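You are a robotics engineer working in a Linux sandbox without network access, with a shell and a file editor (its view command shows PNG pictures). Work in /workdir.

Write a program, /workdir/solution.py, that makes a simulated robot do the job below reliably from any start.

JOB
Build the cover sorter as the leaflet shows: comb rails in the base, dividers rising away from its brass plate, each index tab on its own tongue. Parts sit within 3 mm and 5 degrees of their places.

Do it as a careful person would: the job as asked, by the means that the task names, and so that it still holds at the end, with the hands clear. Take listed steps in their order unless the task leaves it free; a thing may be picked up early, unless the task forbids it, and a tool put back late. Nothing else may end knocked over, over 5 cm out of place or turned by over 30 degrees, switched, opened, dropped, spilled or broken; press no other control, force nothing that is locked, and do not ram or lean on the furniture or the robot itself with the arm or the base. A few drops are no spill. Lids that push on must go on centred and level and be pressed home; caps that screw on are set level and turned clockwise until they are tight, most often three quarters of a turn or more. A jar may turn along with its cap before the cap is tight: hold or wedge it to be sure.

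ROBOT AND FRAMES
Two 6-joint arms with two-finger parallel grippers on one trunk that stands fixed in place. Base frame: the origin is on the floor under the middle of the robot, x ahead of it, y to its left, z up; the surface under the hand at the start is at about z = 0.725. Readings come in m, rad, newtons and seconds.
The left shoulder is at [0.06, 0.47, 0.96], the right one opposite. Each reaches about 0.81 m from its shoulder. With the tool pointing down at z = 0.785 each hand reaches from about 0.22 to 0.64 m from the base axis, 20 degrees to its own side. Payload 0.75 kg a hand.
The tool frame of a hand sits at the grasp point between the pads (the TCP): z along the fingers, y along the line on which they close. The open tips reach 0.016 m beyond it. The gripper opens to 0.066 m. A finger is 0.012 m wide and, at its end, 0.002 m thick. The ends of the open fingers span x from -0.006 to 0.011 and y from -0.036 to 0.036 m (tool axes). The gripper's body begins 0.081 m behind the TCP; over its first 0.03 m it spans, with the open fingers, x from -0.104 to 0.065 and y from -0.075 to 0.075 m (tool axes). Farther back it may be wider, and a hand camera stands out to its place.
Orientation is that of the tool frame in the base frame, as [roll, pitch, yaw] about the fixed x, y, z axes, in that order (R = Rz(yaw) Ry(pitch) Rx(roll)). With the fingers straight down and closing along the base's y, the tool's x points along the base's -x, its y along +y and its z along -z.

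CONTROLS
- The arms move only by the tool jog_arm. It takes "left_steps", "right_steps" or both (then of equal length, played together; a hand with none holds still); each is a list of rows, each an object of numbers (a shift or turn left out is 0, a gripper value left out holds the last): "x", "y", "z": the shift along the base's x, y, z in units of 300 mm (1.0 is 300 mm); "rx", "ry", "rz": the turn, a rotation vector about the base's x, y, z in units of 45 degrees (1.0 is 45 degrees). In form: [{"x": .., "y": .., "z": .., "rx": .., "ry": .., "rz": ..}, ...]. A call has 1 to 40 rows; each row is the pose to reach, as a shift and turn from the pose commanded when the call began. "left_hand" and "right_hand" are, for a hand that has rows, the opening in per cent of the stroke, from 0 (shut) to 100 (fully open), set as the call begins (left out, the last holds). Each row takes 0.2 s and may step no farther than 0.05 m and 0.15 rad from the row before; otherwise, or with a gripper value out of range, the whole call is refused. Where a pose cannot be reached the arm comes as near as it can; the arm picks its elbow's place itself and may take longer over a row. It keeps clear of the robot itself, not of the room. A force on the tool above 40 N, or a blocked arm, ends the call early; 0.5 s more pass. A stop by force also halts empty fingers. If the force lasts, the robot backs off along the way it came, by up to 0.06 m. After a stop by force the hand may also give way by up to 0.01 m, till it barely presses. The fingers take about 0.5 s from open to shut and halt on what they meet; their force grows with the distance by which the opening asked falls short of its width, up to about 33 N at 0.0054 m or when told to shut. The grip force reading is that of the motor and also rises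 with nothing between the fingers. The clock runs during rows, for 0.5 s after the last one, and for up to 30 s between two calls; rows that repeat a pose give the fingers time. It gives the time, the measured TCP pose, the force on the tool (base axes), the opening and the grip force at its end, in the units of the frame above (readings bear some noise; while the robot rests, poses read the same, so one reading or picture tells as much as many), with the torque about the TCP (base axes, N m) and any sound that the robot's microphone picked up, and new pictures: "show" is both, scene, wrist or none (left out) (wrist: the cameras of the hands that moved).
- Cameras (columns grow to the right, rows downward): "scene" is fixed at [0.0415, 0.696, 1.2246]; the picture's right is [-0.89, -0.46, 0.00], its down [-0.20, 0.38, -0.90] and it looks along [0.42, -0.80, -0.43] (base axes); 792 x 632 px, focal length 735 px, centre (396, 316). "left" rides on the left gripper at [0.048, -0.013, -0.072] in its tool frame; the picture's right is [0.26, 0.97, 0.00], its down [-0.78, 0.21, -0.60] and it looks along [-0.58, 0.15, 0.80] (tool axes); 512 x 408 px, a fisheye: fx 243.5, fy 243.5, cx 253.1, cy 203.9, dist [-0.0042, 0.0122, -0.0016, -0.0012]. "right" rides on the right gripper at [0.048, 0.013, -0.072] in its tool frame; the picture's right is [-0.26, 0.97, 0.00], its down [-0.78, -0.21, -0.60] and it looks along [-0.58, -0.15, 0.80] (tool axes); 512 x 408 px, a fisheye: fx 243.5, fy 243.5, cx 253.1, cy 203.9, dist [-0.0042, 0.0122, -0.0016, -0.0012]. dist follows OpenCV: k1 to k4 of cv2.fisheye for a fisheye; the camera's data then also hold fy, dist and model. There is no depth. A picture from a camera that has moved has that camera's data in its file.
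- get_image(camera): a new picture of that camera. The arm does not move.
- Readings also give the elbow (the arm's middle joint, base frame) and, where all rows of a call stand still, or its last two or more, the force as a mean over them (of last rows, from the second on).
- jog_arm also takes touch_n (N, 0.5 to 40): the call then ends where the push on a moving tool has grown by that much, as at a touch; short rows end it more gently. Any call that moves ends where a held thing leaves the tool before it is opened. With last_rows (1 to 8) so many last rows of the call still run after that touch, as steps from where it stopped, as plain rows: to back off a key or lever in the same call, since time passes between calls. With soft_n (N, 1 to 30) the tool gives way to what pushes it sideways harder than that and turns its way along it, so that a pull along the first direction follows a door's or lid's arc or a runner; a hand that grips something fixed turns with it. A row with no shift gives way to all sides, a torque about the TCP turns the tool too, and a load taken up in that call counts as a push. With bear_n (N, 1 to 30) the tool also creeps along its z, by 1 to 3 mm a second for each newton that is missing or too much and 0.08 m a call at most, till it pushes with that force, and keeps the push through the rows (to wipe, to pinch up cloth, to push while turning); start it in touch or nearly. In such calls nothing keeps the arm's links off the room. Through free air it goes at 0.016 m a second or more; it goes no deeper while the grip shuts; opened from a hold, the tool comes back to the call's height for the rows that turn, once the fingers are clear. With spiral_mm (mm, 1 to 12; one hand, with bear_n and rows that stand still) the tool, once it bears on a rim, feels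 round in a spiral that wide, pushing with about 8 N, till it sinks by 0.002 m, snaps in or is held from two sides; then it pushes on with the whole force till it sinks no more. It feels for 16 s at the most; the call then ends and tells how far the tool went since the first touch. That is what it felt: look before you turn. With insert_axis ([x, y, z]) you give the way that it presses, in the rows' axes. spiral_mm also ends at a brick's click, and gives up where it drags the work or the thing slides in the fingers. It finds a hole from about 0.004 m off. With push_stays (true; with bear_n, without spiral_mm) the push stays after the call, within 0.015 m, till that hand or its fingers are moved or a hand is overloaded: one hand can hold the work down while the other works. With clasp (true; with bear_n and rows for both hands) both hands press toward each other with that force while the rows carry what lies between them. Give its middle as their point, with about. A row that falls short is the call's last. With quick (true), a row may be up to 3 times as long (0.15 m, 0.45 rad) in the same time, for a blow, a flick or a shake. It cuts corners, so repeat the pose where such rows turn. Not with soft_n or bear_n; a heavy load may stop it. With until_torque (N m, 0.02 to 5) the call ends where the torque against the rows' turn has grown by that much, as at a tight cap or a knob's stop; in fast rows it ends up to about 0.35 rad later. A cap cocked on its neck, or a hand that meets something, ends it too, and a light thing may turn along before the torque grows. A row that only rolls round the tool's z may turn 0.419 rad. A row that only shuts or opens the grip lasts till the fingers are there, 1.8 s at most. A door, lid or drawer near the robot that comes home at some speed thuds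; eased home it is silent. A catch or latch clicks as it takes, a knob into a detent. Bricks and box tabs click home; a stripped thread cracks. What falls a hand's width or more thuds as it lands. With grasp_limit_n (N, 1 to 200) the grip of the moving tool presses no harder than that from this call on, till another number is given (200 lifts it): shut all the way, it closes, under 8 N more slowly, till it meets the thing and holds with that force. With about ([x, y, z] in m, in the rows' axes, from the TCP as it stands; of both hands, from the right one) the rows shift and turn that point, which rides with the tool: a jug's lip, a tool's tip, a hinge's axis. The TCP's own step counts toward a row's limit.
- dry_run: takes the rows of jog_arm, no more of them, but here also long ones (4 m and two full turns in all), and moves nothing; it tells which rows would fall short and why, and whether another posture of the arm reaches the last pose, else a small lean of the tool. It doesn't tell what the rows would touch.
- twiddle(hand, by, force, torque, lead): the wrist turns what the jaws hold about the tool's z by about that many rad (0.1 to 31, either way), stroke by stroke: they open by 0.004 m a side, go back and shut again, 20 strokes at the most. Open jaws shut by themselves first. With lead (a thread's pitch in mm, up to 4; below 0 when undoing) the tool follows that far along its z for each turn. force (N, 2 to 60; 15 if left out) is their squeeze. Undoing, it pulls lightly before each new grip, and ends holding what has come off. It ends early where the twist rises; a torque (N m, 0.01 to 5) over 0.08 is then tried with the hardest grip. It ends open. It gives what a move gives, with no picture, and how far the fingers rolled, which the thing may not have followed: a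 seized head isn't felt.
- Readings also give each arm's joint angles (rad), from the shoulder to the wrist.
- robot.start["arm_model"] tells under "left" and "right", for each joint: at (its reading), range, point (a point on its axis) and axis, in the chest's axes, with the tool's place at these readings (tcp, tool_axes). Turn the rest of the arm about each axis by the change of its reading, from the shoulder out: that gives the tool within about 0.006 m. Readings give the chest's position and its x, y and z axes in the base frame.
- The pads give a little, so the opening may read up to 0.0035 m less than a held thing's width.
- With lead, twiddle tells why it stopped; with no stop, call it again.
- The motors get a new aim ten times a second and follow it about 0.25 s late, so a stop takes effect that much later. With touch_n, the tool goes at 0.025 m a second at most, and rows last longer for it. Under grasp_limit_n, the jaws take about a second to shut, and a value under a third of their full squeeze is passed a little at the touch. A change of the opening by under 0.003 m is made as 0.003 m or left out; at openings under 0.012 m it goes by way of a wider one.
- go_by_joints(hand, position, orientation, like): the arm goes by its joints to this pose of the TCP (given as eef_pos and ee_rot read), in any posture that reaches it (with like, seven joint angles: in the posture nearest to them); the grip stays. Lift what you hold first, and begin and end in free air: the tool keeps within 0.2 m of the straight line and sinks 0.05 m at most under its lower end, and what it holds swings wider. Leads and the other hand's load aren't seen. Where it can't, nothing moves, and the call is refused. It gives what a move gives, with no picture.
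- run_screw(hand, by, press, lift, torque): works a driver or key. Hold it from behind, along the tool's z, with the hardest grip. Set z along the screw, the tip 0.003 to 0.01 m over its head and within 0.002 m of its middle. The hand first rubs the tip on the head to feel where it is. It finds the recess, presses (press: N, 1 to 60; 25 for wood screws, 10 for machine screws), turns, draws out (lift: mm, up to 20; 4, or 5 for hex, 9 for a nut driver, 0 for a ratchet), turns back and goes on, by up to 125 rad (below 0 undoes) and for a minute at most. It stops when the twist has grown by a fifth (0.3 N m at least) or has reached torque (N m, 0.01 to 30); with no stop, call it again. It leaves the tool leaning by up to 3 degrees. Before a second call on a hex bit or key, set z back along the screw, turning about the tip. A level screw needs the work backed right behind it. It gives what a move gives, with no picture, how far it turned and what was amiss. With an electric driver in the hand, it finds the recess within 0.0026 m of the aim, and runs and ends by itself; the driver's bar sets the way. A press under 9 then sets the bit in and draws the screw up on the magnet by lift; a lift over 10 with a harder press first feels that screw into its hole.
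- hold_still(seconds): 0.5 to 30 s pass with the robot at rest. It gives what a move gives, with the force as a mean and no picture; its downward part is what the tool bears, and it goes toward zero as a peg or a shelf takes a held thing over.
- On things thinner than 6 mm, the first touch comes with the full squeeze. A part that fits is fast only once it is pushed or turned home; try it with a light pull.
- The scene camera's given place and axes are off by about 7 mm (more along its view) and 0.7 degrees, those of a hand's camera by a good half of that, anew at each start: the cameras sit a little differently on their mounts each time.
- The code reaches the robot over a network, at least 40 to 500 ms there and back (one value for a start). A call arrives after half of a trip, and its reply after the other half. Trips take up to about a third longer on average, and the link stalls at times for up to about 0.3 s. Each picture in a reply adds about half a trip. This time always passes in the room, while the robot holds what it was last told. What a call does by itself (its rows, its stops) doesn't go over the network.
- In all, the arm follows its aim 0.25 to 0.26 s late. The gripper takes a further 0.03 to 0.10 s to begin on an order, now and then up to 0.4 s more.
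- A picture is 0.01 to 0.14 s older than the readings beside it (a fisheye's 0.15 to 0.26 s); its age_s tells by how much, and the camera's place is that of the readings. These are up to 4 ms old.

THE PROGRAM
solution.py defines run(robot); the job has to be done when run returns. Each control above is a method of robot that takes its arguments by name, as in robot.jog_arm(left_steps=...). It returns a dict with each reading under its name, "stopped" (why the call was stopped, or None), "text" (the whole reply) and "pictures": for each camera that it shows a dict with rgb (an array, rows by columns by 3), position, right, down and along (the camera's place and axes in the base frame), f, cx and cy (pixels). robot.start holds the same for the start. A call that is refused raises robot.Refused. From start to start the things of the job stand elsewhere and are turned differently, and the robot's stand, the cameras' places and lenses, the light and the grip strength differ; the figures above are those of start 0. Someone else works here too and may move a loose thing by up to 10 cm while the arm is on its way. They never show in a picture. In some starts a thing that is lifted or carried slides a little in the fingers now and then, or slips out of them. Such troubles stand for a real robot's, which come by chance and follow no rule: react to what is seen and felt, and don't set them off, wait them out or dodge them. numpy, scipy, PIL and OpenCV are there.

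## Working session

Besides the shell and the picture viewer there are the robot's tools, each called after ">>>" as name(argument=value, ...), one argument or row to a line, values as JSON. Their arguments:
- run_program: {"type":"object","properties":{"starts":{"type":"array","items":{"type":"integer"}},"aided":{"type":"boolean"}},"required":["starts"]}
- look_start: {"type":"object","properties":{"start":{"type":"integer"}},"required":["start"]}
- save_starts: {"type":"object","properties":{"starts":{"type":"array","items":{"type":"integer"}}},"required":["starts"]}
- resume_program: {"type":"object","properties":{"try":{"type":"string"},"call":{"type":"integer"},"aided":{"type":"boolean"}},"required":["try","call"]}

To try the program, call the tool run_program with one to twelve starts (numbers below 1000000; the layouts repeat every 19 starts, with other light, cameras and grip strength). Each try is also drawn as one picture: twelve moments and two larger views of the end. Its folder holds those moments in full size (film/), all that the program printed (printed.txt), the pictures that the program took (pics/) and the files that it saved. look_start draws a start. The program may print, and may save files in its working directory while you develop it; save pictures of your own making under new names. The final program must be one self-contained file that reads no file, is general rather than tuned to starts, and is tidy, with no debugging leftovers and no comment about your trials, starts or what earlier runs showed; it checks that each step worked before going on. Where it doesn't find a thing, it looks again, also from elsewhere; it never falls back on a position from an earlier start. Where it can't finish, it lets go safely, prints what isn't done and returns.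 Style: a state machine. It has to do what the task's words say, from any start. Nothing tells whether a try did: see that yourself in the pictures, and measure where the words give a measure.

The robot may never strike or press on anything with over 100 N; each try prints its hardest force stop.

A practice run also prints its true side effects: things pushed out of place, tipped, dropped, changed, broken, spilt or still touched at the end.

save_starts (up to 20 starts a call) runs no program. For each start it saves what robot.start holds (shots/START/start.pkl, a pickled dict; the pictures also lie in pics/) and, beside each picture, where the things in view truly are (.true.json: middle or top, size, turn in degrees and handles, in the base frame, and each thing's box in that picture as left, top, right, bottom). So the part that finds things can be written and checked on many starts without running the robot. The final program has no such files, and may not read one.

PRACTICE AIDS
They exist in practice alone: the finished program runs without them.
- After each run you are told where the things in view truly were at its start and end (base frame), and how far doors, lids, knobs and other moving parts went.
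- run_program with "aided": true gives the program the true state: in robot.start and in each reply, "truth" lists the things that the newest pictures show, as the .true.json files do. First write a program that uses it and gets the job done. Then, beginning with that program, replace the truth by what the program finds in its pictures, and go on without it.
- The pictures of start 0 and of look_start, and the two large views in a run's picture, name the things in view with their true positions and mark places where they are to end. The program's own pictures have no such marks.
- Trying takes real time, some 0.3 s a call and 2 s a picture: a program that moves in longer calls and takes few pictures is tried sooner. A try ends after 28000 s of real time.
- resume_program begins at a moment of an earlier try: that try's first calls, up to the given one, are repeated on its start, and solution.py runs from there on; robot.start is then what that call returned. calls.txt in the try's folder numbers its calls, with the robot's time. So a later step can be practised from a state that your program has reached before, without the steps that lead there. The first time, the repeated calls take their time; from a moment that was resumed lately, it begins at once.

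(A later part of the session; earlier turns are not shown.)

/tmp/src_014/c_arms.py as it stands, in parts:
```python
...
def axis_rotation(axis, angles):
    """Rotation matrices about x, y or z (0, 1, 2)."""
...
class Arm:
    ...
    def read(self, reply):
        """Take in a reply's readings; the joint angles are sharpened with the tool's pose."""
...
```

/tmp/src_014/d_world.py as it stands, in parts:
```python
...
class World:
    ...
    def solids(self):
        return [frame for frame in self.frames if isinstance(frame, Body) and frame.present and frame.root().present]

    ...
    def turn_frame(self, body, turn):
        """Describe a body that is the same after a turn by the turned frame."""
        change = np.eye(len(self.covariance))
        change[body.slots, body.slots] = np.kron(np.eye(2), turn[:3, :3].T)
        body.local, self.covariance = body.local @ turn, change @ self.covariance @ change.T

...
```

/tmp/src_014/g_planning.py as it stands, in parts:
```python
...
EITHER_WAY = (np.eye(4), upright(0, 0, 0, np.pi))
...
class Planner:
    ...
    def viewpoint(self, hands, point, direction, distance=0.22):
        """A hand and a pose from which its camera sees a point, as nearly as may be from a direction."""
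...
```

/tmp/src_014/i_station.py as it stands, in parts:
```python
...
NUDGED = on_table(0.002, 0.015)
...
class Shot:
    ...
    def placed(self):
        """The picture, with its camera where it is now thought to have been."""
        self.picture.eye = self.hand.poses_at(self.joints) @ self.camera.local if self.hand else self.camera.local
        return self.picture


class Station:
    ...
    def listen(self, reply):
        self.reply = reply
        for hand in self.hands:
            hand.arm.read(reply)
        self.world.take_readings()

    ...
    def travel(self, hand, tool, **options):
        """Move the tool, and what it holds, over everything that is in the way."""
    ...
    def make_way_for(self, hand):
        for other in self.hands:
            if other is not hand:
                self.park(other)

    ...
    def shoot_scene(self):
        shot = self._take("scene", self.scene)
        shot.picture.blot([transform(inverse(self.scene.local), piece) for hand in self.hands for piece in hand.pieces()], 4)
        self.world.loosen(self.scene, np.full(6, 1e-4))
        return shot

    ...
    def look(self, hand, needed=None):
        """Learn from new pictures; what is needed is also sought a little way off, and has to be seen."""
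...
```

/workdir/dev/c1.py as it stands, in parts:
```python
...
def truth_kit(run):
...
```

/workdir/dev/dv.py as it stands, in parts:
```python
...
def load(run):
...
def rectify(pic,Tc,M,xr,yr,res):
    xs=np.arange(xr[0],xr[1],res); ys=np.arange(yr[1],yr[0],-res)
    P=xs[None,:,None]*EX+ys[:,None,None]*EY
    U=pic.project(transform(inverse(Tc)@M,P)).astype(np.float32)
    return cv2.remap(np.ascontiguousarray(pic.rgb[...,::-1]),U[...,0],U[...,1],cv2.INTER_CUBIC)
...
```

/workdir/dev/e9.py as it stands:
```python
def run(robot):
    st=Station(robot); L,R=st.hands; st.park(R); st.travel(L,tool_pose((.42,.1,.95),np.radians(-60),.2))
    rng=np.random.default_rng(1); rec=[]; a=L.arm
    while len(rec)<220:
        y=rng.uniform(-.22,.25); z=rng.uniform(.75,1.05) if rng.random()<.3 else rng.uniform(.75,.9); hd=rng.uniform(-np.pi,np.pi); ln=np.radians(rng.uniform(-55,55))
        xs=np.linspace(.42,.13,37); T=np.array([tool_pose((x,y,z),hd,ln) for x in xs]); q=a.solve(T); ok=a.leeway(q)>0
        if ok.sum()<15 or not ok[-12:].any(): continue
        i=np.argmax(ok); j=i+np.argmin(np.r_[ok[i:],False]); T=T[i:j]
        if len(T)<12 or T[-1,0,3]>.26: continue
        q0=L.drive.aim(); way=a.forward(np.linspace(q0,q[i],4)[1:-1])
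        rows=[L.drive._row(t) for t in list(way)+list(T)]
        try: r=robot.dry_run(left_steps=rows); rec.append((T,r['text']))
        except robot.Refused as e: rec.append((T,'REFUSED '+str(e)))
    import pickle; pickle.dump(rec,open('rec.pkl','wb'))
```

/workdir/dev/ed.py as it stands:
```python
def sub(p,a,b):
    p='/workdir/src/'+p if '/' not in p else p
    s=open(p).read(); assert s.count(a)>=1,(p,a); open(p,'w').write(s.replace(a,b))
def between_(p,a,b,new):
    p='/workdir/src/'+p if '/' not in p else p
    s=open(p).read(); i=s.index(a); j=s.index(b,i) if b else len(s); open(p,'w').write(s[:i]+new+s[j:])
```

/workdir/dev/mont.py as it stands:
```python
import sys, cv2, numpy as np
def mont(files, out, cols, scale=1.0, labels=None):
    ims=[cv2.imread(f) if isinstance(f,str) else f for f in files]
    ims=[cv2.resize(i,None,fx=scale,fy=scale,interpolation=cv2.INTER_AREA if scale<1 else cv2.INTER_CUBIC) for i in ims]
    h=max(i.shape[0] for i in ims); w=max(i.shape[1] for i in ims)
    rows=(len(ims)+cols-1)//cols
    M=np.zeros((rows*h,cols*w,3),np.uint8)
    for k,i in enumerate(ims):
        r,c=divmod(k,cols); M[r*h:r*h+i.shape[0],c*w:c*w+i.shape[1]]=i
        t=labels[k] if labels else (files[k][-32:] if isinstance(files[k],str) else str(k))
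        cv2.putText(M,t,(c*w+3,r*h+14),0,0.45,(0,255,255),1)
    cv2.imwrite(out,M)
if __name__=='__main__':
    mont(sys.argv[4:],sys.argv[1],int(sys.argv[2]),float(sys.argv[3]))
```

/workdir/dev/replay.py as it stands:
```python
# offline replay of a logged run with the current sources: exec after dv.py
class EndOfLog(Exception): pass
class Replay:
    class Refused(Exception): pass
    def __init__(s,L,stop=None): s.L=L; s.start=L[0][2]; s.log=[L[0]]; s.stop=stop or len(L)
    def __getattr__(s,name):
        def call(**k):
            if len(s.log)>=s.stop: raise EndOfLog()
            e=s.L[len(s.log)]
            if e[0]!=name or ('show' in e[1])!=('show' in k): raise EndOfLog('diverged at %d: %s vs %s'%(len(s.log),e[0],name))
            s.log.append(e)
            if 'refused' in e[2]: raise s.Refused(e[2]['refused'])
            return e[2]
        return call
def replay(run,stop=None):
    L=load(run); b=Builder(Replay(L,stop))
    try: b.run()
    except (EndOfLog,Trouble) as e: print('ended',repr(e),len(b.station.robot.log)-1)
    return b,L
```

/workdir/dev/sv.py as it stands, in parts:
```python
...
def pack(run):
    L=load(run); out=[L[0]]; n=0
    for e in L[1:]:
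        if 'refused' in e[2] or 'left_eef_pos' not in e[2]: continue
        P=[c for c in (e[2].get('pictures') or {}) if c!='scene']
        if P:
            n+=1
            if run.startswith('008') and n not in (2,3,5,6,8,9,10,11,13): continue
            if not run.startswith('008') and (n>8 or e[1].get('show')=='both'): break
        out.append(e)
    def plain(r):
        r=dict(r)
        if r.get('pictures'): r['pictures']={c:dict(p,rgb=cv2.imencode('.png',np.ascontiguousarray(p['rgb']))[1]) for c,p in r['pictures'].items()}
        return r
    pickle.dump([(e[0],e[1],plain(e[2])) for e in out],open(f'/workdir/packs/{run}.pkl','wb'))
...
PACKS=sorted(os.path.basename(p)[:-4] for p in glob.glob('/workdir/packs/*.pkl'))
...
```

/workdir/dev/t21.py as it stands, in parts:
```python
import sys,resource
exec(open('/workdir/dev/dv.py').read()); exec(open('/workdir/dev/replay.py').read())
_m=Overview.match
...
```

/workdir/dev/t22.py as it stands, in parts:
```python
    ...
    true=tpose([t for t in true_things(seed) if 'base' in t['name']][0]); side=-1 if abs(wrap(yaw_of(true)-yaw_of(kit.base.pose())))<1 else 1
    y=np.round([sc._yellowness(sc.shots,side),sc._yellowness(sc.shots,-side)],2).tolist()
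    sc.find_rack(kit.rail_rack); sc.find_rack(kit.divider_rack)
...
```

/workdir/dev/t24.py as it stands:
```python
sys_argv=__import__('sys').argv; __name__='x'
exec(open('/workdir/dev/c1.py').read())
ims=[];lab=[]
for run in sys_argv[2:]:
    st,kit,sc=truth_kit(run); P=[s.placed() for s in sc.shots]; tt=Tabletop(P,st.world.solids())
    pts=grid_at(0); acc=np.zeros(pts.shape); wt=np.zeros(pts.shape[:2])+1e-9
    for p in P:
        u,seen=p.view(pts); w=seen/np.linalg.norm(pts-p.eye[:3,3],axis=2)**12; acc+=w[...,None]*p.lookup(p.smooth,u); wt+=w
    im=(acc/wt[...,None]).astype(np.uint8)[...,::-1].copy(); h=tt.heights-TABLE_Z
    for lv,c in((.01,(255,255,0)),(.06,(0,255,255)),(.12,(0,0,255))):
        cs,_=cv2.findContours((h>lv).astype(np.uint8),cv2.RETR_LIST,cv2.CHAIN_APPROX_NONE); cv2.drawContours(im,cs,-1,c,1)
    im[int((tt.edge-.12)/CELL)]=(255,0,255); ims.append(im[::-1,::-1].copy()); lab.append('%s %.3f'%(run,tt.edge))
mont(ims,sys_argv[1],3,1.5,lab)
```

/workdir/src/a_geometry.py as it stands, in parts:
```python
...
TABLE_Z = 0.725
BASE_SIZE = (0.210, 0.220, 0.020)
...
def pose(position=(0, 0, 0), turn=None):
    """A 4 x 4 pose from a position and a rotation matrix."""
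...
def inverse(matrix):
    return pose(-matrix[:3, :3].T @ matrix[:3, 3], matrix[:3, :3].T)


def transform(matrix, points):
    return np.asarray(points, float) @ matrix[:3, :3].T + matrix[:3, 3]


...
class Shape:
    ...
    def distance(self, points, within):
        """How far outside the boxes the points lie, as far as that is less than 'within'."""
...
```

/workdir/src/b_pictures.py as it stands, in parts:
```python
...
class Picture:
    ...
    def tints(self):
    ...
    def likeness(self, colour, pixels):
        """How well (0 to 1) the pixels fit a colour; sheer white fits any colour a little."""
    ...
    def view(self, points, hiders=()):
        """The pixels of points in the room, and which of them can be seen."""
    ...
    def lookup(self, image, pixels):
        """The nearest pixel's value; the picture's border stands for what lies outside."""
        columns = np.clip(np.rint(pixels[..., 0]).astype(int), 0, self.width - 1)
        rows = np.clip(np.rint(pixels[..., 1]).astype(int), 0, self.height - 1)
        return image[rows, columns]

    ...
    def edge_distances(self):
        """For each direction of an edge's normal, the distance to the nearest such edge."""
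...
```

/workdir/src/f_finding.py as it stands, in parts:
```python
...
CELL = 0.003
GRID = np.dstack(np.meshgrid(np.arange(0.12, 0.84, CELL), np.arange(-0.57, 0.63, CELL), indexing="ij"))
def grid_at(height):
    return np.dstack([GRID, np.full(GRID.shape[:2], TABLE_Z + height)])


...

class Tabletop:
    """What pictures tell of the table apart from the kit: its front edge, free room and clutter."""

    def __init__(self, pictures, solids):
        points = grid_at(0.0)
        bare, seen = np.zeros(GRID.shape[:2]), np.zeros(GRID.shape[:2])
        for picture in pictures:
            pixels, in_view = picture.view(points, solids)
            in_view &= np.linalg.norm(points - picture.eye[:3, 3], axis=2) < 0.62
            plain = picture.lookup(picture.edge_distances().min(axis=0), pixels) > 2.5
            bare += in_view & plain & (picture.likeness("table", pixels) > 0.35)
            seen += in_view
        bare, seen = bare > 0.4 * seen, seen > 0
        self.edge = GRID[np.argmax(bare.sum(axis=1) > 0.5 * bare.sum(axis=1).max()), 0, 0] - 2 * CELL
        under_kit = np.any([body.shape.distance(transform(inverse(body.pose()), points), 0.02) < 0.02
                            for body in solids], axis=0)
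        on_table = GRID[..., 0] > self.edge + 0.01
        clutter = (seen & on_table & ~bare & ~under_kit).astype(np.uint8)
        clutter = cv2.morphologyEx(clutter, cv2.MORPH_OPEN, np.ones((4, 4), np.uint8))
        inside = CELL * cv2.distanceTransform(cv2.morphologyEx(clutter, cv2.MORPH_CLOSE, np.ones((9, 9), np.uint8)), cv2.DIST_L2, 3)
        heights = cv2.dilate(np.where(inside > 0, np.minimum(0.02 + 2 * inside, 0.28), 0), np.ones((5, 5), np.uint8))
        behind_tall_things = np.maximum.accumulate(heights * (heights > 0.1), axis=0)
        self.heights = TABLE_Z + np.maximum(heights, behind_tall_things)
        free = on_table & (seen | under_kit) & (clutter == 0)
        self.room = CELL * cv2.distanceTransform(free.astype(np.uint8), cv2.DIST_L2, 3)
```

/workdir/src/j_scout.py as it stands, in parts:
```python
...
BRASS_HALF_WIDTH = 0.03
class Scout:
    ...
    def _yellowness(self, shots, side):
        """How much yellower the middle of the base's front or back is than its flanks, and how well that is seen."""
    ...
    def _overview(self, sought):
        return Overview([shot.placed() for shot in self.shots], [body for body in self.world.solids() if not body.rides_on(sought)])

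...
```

View /tmp/a.png

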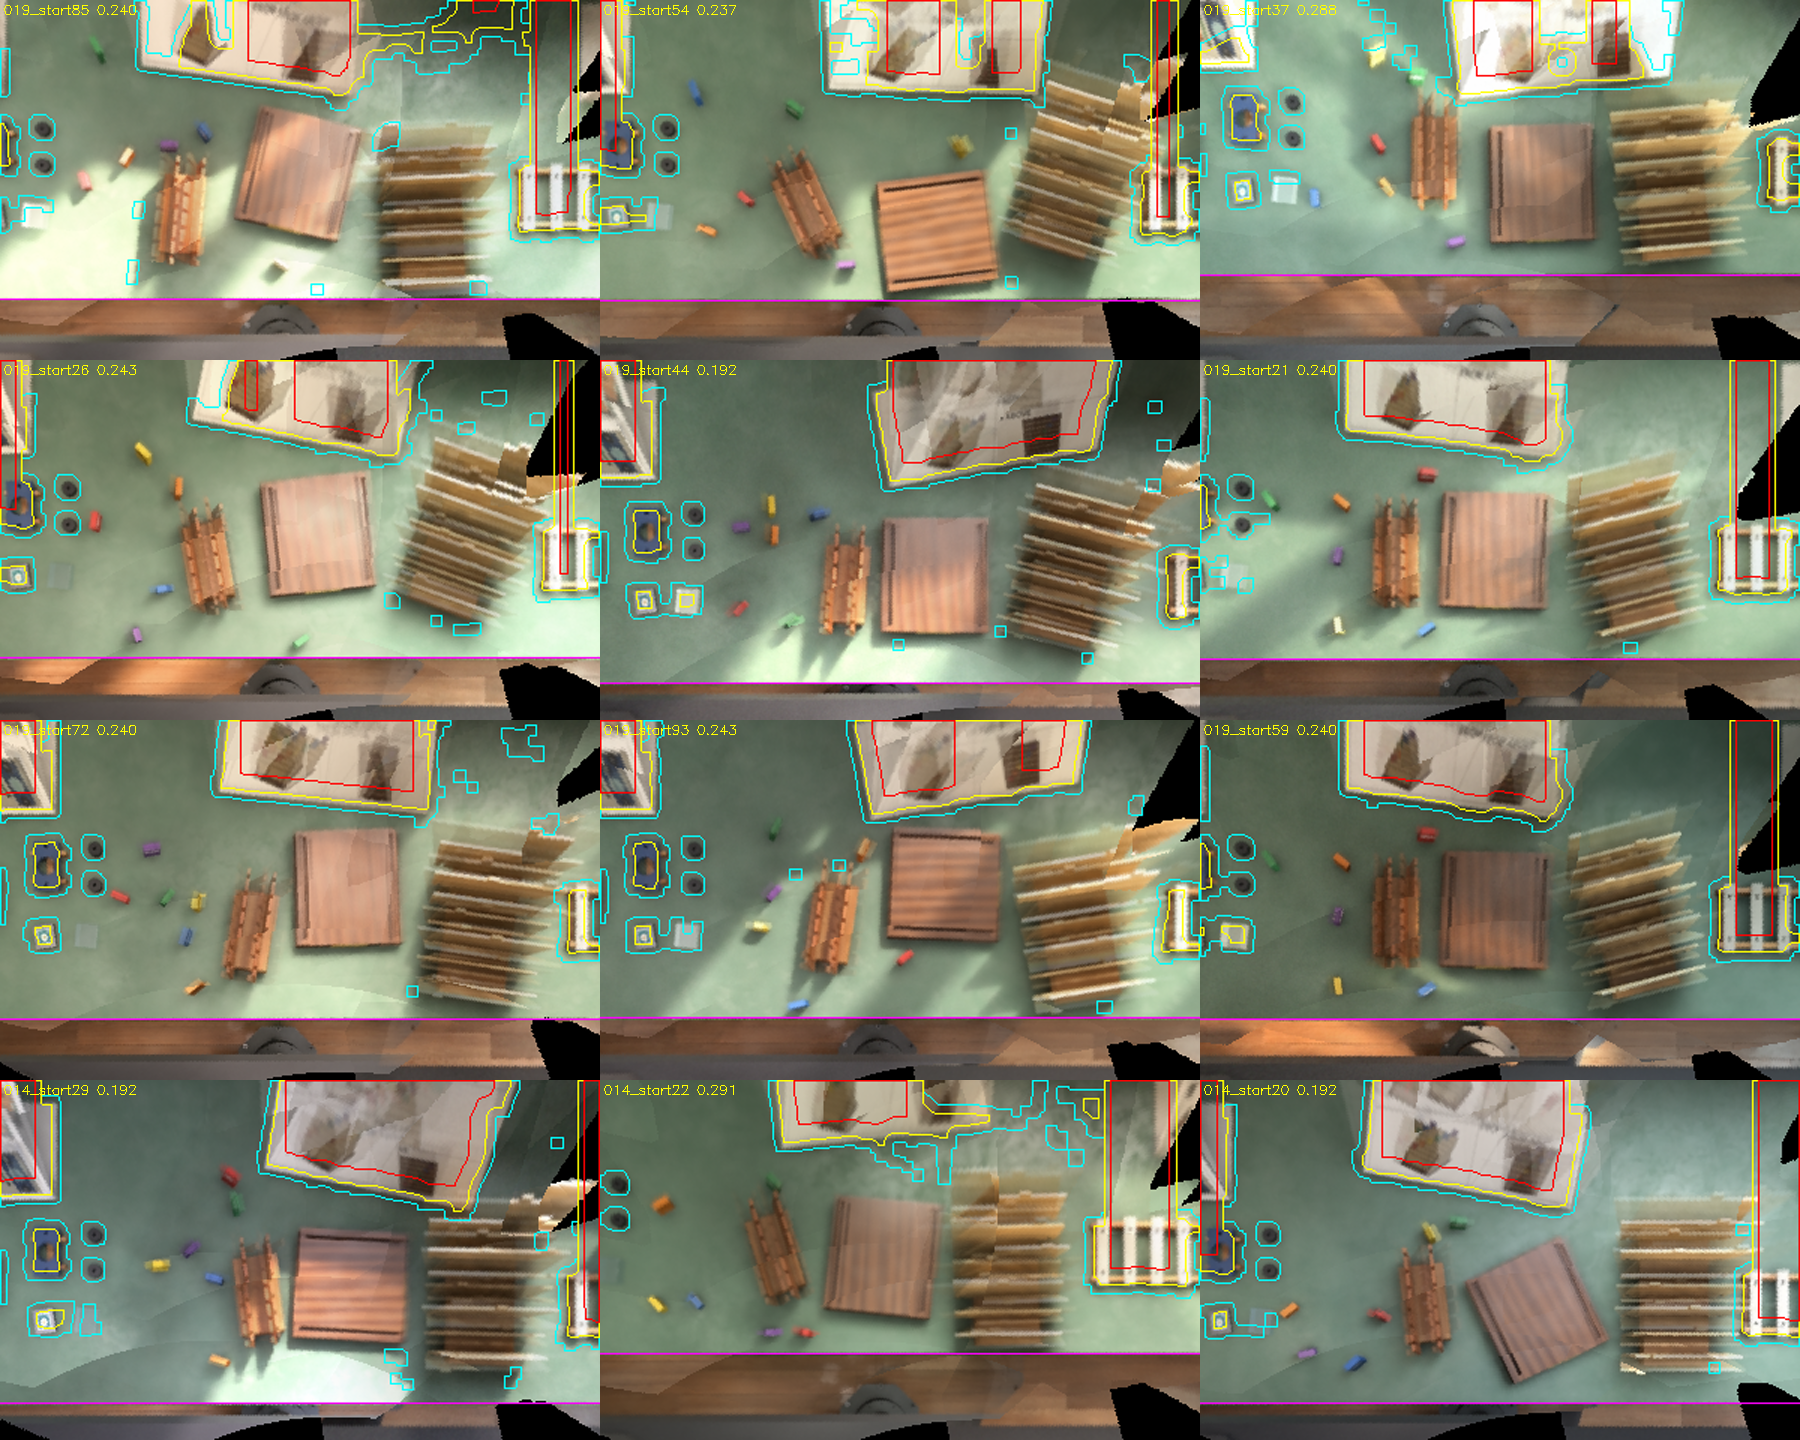

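```bash
cd /workdir && export OMP_NUM_THREADS=1 && python - <<'E'
exec(open('dev/ed.py').read())
between_('f_finding.py','class Tabletop:',None,'''def square(size):
    return np.ones((size, size), np.uint8)


class Tabletop:
    """What pictures tell of the table apart from the kit: its front edge, free room and clutter.

    Clutter is taken to be the taller the broader it is.
    """

    def __init__(self, pictures, solids):
        points = grid_at(0.0)
        seen, green, white, plain = np.zeros((4, *GRID.shape[:2]))
        for picture in pictures:
            pixels, in_view = picture.view(points, solids)
            in_view &= np.linalg.norm(points - picture.eye[:3, 3], axis=2) < 0.62
            seen += in_view
            green += in_view & (picture.likeness("table", pixels) > 0.3)
            white += in_view & (picture.lookup(picture.smooth, pixels).min(axis=2) > GLARE)
            plain += in_view & (picture.lookup(picture.edge_distances().min(axis=0), pixels) > 2.5)
        green, bare, plain, seen = green > 0.4 * seen, np.maximum(green, white) > 0.4 * seen, plain > 0.4 * seen, seen > 0
        self.edge = GRID[np.argmax(bare.sum(axis=1) > 0.5 * bare.sum(axis=1).max()), 0, 0] - 2 * CELL
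        under_kit = np.any([body.shape.distance(transform(inverse(body.pose()), points), 0.02) < 0.02
                            for body in solids], axis=0)
        on_table = GRID[..., 0] > self.edge + 0.01
        clutter, rough = (cv2.morphologyEx((seen & on_table & ~under_kit & ~kind).astype(np.uint8), cv2.MORPH_OPEN, square(4))
                          for kind in (bare, plain))
        clutter |= cv2.morphologyEx(clutter, cv2.MORPH_CLOSE, square(25)) & ~green & seen
        inside = CELL * cv2.distanceTransform(cv2.morphologyEx(clutter, cv2.MORPH_CLOSE, square(9)), cv2.DIST_L2, 3)
        heights = cv2.dilate(np.where(inside > 0, np.minimum(0.02 + 2 * inside, 0.28), 0), square(5))
        behind_tall_things = np.maximum.accumulate(heights * (heights > 0.14), axis=0)
        self.heights = TABLE_Z + np.maximum(heights, behind_tall_things)
        free = on_table & (seen | under_kit) & (clutter | rough == 0)
        self.room = CELL * cv2.distanceTransform(free.astype(np.uint8), cv2.DIST_L2, 3)
''')
E
python dev/t24.py /tmp/a1.png 019_start{85,54,37,26,44,21} & python dev/t24.py /tmp/a2.png 019_start{72,93,71} 014_start{29,22,20}; wait; python -c "
import cv2,numpy as np; cv2.imwrite('/tmp/a.png',np.vstack([cv2.imread('/tmp/a1.png'),cv2.imread('/tmp/a2.png')]))"
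```

```text
(no output)
```

View /tmp/a.png

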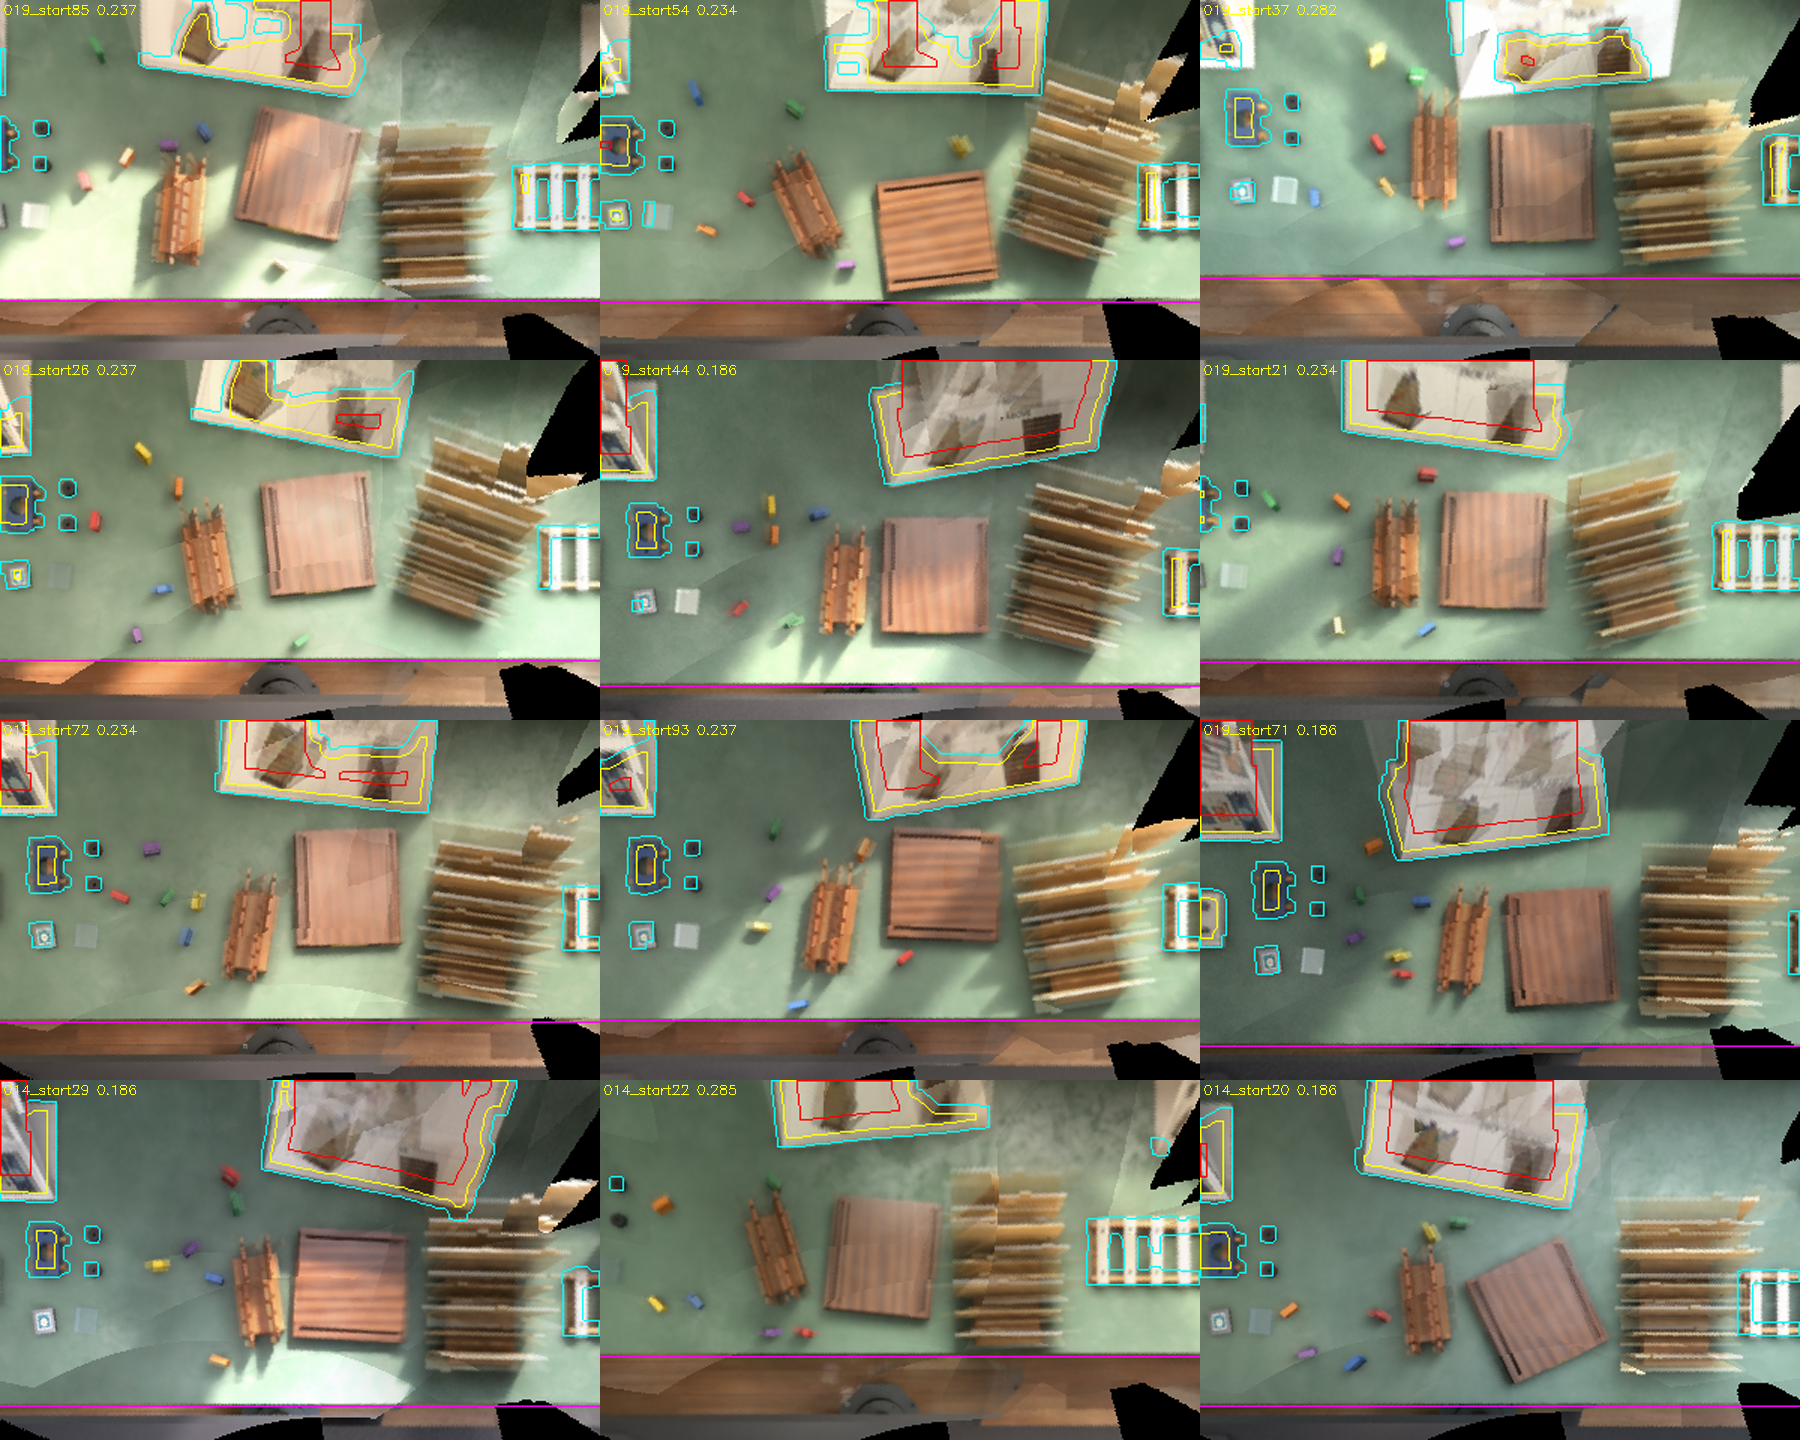

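```bash
cd /workdir && export OMP_NUM_THREADS=1 && python - <<'E'
exec(open('dev/ed.py').read())
between_('f_finding.py','    Clutter is taken',"        heights = cv2.dilate",'''    Clutter is taken to be the taller the broader it is. White is sunlit table, unless it adjoins broad clutter.
    """

    def __init__(self, pictures, solids):
        points = grid_at(0.0)
        seen, green, white, plain = np.zeros((4, *GRID.shape[:2]))
        for picture in pictures:
            pixels, in_view = picture.view(points, solids)
            in_view &= np.linalg.norm(points - picture.eye[:3, 3], axis=2) < 0.62
            colours = picture.lookup(picture.smooth, pixels)
            bleached = (colours.min(axis=2) > GLARE - 35) & (colours[..., 1] < colours[..., ::2].max(axis=2) + 4)
            seen += in_view
            green += in_view & ~bleached & (picture.likeness("table", pixels) > 0.3)
            white += in_view & bleached
            plain += in_view & (picture.lookup(picture.edge_distances().min(axis=0), pixels) > 2.5)
        green, bare, plain, seen = green > 0.4 * seen, green + white > 0.4 * seen, plain > 0.4 * seen, seen > 0
        self.edge = GRID[np.argmax(green.sum(axis=1) > 0.3 * green.sum(axis=1).max()), 0, 0]
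        under_kit = np.any([body.shape.distance(transform(inverse(body.pose()), points), 0.02) < 0.02
                            for body in solids], axis=0)
        on_table = GRID[..., 0] > self.edge + 0.01
        clutter, rough, other = (cv2.morphologyEx((seen & on_table & ~under_kit & ~kind).astype(np.uint8), cv2.MORPH_OPEN, square(4))
                                 for kind in (bare, plain, green))
        broad = cv2.morphologyEx(cv2.morphologyEx(clutter, cv2.MORPH_CLOSE, square(15)), cv2.MORPH_OPEN, square(12))
        clutter |= other & cv2.dilate(broad, square(41))
        inside = CELL * cv2.distanceTransform(cv2.morphologyEx(clutter, cv2.MORPH_CLOSE, square(9)), cv2.DIST_L2, 3)
''')
E
python dev/t24.py /tmp/a1.png 019_start{85,54,37} & python dev/t24.py /tmp/a2.png 019_start{26,93} 014_start29; wait; python -c "
import cv2,numpy as np; cv2.imwrite('/tmp/a.png',np.vstack([cv2.imread('/tmp/a1.png'),cv2.imread('/tmp/a2.png')]))"
```

```text
(no output)
```

View /tmp/a.png

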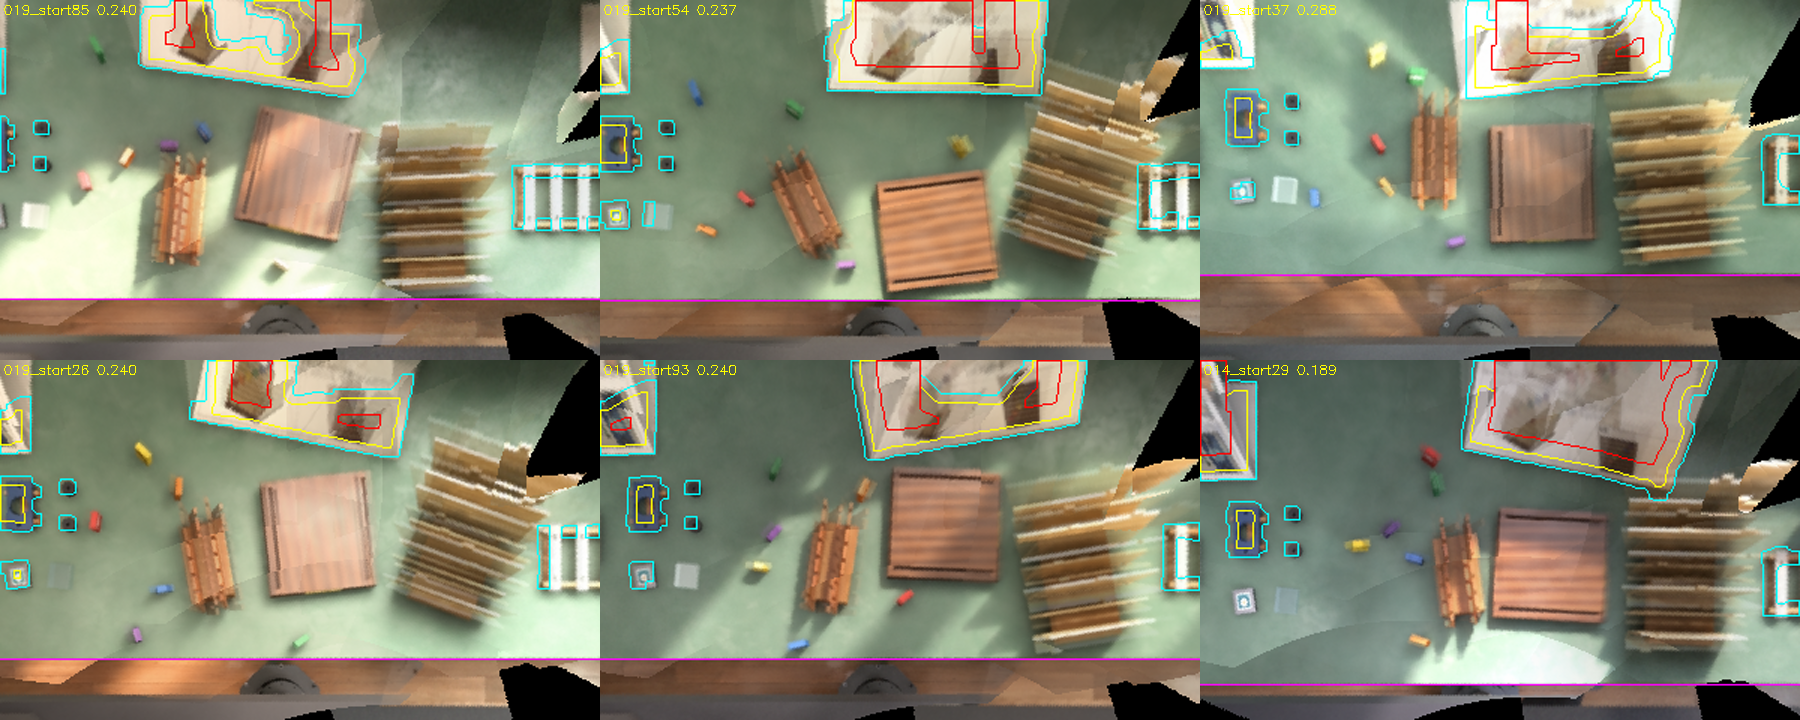

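```bash
cd /workdir && export OMP_NUM_THREADS=1 && grep -v "fit " runs/014_start22/trace.txt | head -8 | cut -c1-150; ls runs/014_start22/pics | head -60 | tr '\n' ' '; python - <<'E'
exec(open('/workdir/dev/dv.py').read())
L=load('014_start22'); ims=[];lab=[]
for n,e in enumerate(L[:70]):
    if e[1].get('show')=='both':
        h=[c for c in e[2]['pictures'] if c!='scene'][0]; ims.append(e[2]['pictures'][h]['rgb'][...,::-1].copy()); lab.append(f'{n} {h}')
mont(ims[:8],'/tmp/a.png',4,0.95,lab)
E
```

```text
31 90 SURVEY TROUBLE Trouble('the brass plate is not found')
31 90 RECOVER -> SURVEY 
52 169 SURVEY -> CHOOSE base [479.5 59.9 724.9] 84.0
52 169 CHOOSE -> APPROACH base left grip 238 cost 0.0 home False goal [404.5 47.9 725.0] 90
58 204 APPROACH -> GRASP tool off [-1.3 -0.5 0.6] [3.7 -5.4 1.5] w 18.3
59 205 GRASP -> DRAW tool off [-1.1 -0.3 0.8] [2.4 -4.1 -0.2] w 13.3
63 212    base [459.0 55.5 724.6] 86.8 hand [460.6 154.3 755.6] w 13.3
67 221    base [434.3 52.1 725.2] 88.4 hand [432.9 150.8 755.2] w 13.3
000_left.json 000_left.png 000_right.json 000_right.png 000_scene.json 000_scene.png 006_left.json 006_left.png 009_left.json 009_left.png 012_left.json 012_left.png 014_left.json 014_left.png 017_left.json 017_left.png 021_right.json 021_right.png 023_right.json 023_right.png 026_right.json 026_right.png 027_scene.json 027_scene.png 032_left.json 032_left.png 032_scene.json 032_scene.png 035_left.json 035_left.png 035_scene.json 035_scene.png 038_left.json 038_left.png 038_scene.json 038_scene.png 042_left.json 042_left.png 042_scene.json 042_scene.png 045_left.json 045_left.png 047_left.json 047_left.png 050_left.json 050_left.png 053_left.json 053_left.png 055_left.json 055_left.png 059_right.json 059_right.png 062_right.json 062_right.png 065_right.json 065_right.png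 066_scene.json 066_scene.png 070_left.json 070_left.png 
```

View /tmp/a.png

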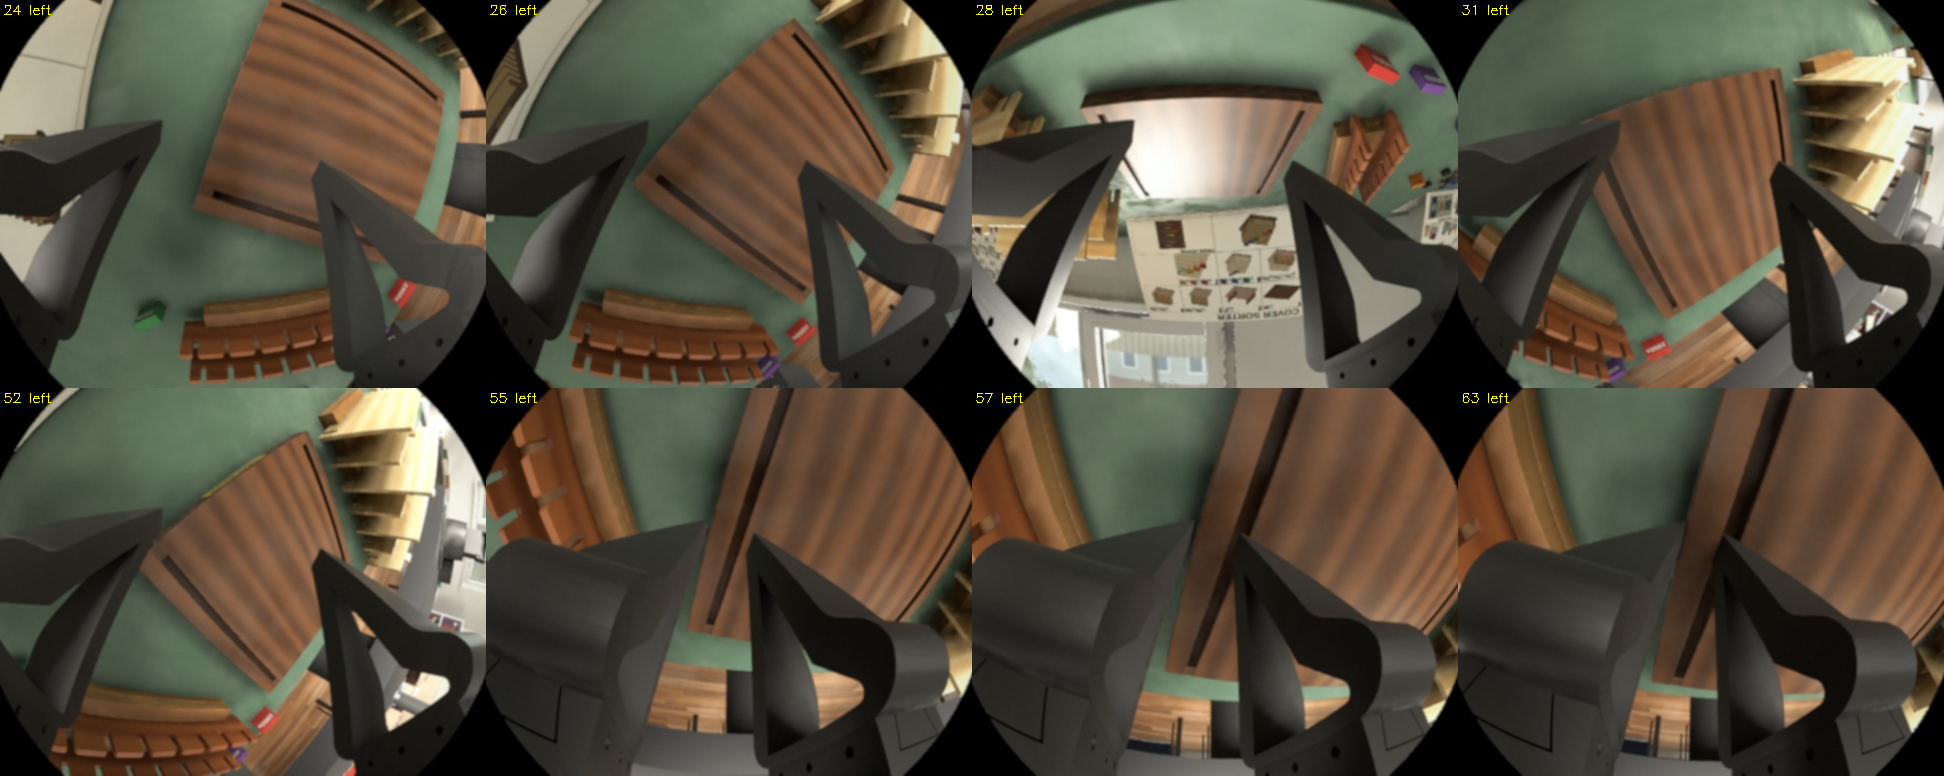

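```bash
cd /workdir && export OMP_NUM_THREADS=1 && cat > dev/c3.py <<'E'
sys_argv=__import__('sys').argv; __name__='x'
exec(open('/workdir/dev/c1.py').read()); exec(open('/workdir/dev/replay.py').read())
out=[]
def measure(run,picture,B,solids,tag):
    along=np.linspace(-0.09,0.09,61); middle,flanks=np.abs(along)<.024,np.abs(along)>.042
    for side in(-1,1):
        face=np.array([(x,side*.111,z) for z in(.008,.012) for x in along])
        u,seen=picture.view(transform(B,face),solids); h=np.linalg.norm(np.subtract(*u.reshape(2,-1,2)),axis=1).mean()
        a,b=seen&np.tile(middle,2),seen&np.tile(flanks,2)
        if a.sum()>10 and b.sum()>10 and h>.3:
            t=picture.lookup(picture.tints(),u); l=np.log(picture.lookup(picture.smooth,u)[:,1]+8); d=lambda v:np.median(v[a],0)-np.median(v[b],0)
            im=rectify(picture,picture.eye,B@pose((0,side*.111,0),axis_rotation(0,np.pi/2)),(-.11,.11),(-.005,.025),.001)
            out.append((run,tag,side<0,h,*d(t),d(l),im))
if sys_argv[1]=='0':
  for run in PACKS[::2]+['019_start85','019_start44']:
    st,kit,sc=truth_kit(run)
    for s in sc.shots: measure(run,s.placed(),kit.base.pose(),st.world.solids(),'survey')
else:
  _study=Station.study
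  for run in ['014_start%d'%k for k in(19,20,22,24,28,31)]:
    st,kit,sc=truth_kit(run); L=load(run)
    for n,e in enumerate(L[:45]):
        if n>20 and 'left_eef_pos' in e[2]:
            st.listen(e[2])
            if e[1].get('show')=='both':
                hand=st.world.hands['left' if 'left_steps' in e[1] else 'right']; hand.drive.in_step=True; hand.drive.send=lambda *a,**k:None
                try: s=st.look(hand,{kit.base:NUDGED})
                except Trouble: break
                measure(run,s.placed(),kit.base.pose(),st.world.solids(),'close%d'%n); measure(run,st.shoot_scene().placed(),kit.base.pose(),st.world.solids(),'scene')
pickle.dump(out,open(f'/tmp/c3_{sys_argv[1]}.pkl','wb'))
E
python dev/c3.py 0 & python dev/c3.py 1; wait; python - <<'E'
import pickle,numpy as np,sys,cv2
sys.path.insert(0,'dev'); from mont import mont
D=pickle.load(open('/tmp/c3_0.pkl','rb'))+pickle.load(open('/tmp/c3_1.pkl','rb'))
for plate in(1,0):
  for lo,hi in((.3,.6),(.6,1),(1,1.5),(1.5,2.5),(2.5,99)):
    A=np.array([(-.5*d[4]-d[5],-d[4],-d[5],d[6]) for d in D if d[2]==plate and lo<=d[3]<hi and d[1]!='scene'])
    if len(A): print(plate,lo,len(A),*[np.round(np.percentile(A[:,k],[0,10,50,90,100]),2) for k in(0,1,3)])
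S=[d for d in D if d[3]>1.5 and d[1]!='scene']; S.sort(key=lambda d:(d[2],d[3]))
mont([cv2.copyMakeBorder(d[7],10,0,0,0,0) for d in S[:60]],'/tmp/a.png',5,1.6,['%s %s %d h%.1f y%.2f l%.2f'%(d[0][9:],d[1],d[2],d[3],-.5*d[4]-d[5],d[6]) for d in S])
E
```

```text
1 0.3 11 [0.07 0.07 0.09 0.16 0.17] [-0.09 -0.09 -0.05 -0.02 -0.01] [0.14 0.17 0.31 0.43 0.45]
1 0.6 18 [0.04 0.09 0.13 0.18 0.21] [-0.09 -0.08 -0.04  0.03  0.05] [-0.06  0.18  0.31  0.5   0.6 ]
1 1 25 [0.01 0.03 0.14 0.27 0.32] [-0.08 -0.05 -0.02  0.06  0.16] [0.15 0.21 0.41 0.64 0.77]
1 1.5 7 [0.03 0.03 0.14 0.34 0.34] [-0.08 -0.08 -0.02  0.06  0.06] [0.03 0.12 0.54 0.61 0.62]
1 2.5 5 [0.34 0.36 0.39 0.43 0.44] [0.05 0.07 0.11 0.12 0.12] [0.52 0.53 0.61 0.66 0.67]
0 0.3 2 [-0.01 -0.    0.01  0.02  0.03] [-0.02 -0.01  0.    0.01  0.02] [-0.04 -0.01  0.09  0.19  0.21]
0 0.6 8 [-0.02 -0.01 -0.    0.02  0.02] [-0.02 -0.01 -0.    0.01  0.02] [-0.09 -0.08 -0.03  0.02  0.02]
0 1 13 [-0.01 -0.01  0.01  0.02  0.03] [-0.04 -0.04 -0.01  0.01  0.02] [-0.08 -0.06  0.01  0.06  0.1 ]
0 1.5 8 [-0.03 -0.02 -0.    0.02  0.02] [-0.02 -0.02 -0.    0.03  0.07] [-0.03 -0.03 -0.    0.05  0.11]
0 2.5 7 [-0.01  0.    0.01  0.02  0.02] [-0.01 -0.01 -0.    0.04  0.04] [-0.12 -0.11 -0.05  0.03  0.04]
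```

View /tmp/a.png

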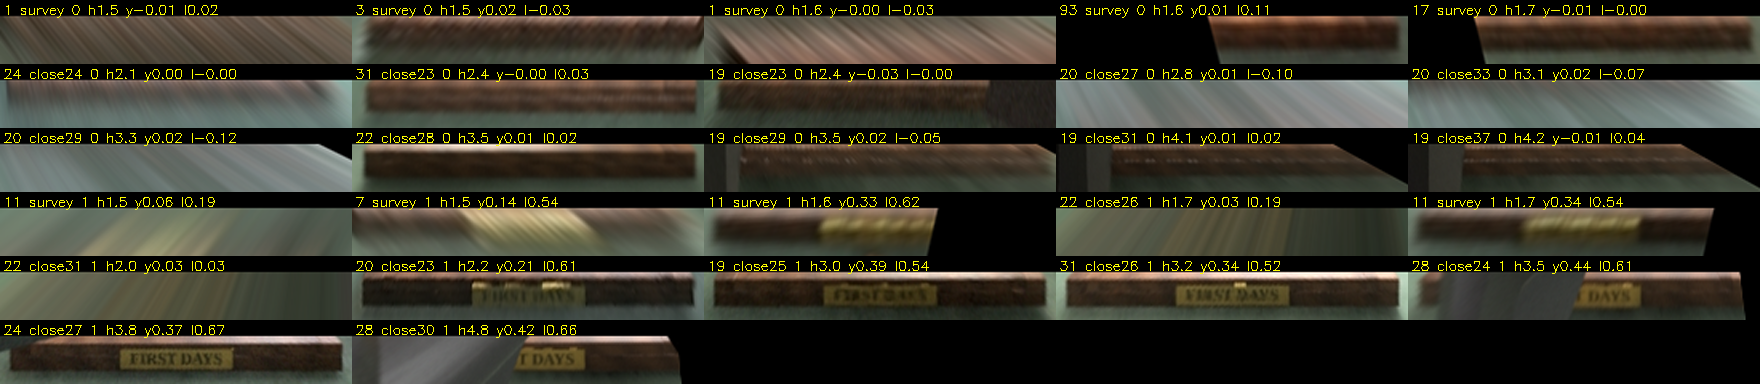

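```bash
cd /workdir && export OMP_NUM_THREADS=1 && python - <<'E'
exec(open('dev/ed.py').read())
between_('j_scout.py','    def _yellowness(','    def _overview(','''    def _brass(self, shots, side):
        """The evidence that the middle of the base's front or back is yellower and brighter than its flanks."""
        along = np.linspace(-0.09, 0.09, 61)
        middle, flanks = np.abs(along) < BRASS_HALF_WIDTH - 0.006, np.abs(along) > BRASS_HALF_WIDTH + 0.012
        face = np.array([(x, side * (BASE_SIZE[1] / 2 + 0.001), z) for z in (0.006, 0.012) for x in along])
        plainest, evidence = 0.0, 0.0
        for shot in shots:
            picture = shot.placed()
            pixels, seen = picture.view(transform(self.kit.base.pose(), face), self.world.solids())
            on_plate, beside = seen & np.tile(middle, 2), seen & np.tile(flanks, 2)
            run, rise = pixels[31] - pixels[29], pixels[91] - pixels[30]
            height = abs(np.linalg.det((run, rise))) / (np.linalg.norm(run) + 1e-9)
            if on_plate.sum() > 10 and beside.sum() > 10 and height > plainest:
                shine = picture.lookup(picture.tints(), pixels) @ (-0.5, -1) + 0.5 * np.log(picture.lookup(picture.smooth, pixels)[:, 1] + 8)
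                contrast, expected = np.median(shine[on_plate]) - np.median(shine[beside]), min(0.5, 0.17 * height)
                plainest, evidence = height, (contrast - expected / 2) * expected / 0.1 ** 2
        return evidence

    def find_front(self):
        """Turn the base's frame so that the brass plate is at its front; look closer till that is plain."""
        base, shots, looks = self.kit.base, list(self.shots), Counter()
        while True:
            evidence = {side: self._brass(shots, side) for side in (-1, 1)}
            if abs(evidence[-1] - evidence[1]) > 10 or sum(looks.values()) == 4:
                break
            side = min(evidence, key=lambda side: (looks[side], side * base.pose()[0, 1]))
            looks[side] += 1
            hand, tool = self.station.planner.viewpoint(
                self.station.hands, transform(base.pose(), (0, side * (BASE_SIZE[1] / 2 + 0.002), BASE_SIZE[2] / 2)),
                base.pose()[:3, :3] @ (0, side, 0.9))
            if hand is not None:
                self.station.make_way_for(hand)
                self.station.travel(hand, tool)
                shots.append(self.station.look(hand))
        if evidence[1] > evidence[-1]:
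            self.world.turn_frame(base, EITHER_WAY[1])
        return abs(evidence[-1] - evidence[1]) > 4

''')
E
sed -i 's/sc._yellowness/sc._brass/g' dev/t22.py; python - <<'E'
__name__='x'
exec(open('/workdir/dev/c1.py').read())
for run in PACKS[1::3]+['014_start22','014_start20']:
    st,kit,sc=truth_kit(run); print(run[9:],np.round([sc._brass(sc.shots,-1),sc._brass(sc.shots,1)],1),end=' | ')
E
```

```text
10 [ 4.6 -0. ] | 14 [ 4.5 -0.1] | 18 [12.7  0. ] | 7 [2.8 0. ] | 10 [ 3.5 -6.9] | 4 [10.1  0. ] | 20 [ 0.6 -0.5] | 28 [10.6  0. ] | 21 [10.7  0. ] | 37 [7.5 0. ] | 59 [7.7 0. ] | 75 [7.7 0. ] | 22 [ 0.  -2.9] | 20 [ 0.6 -0.5] | 
```

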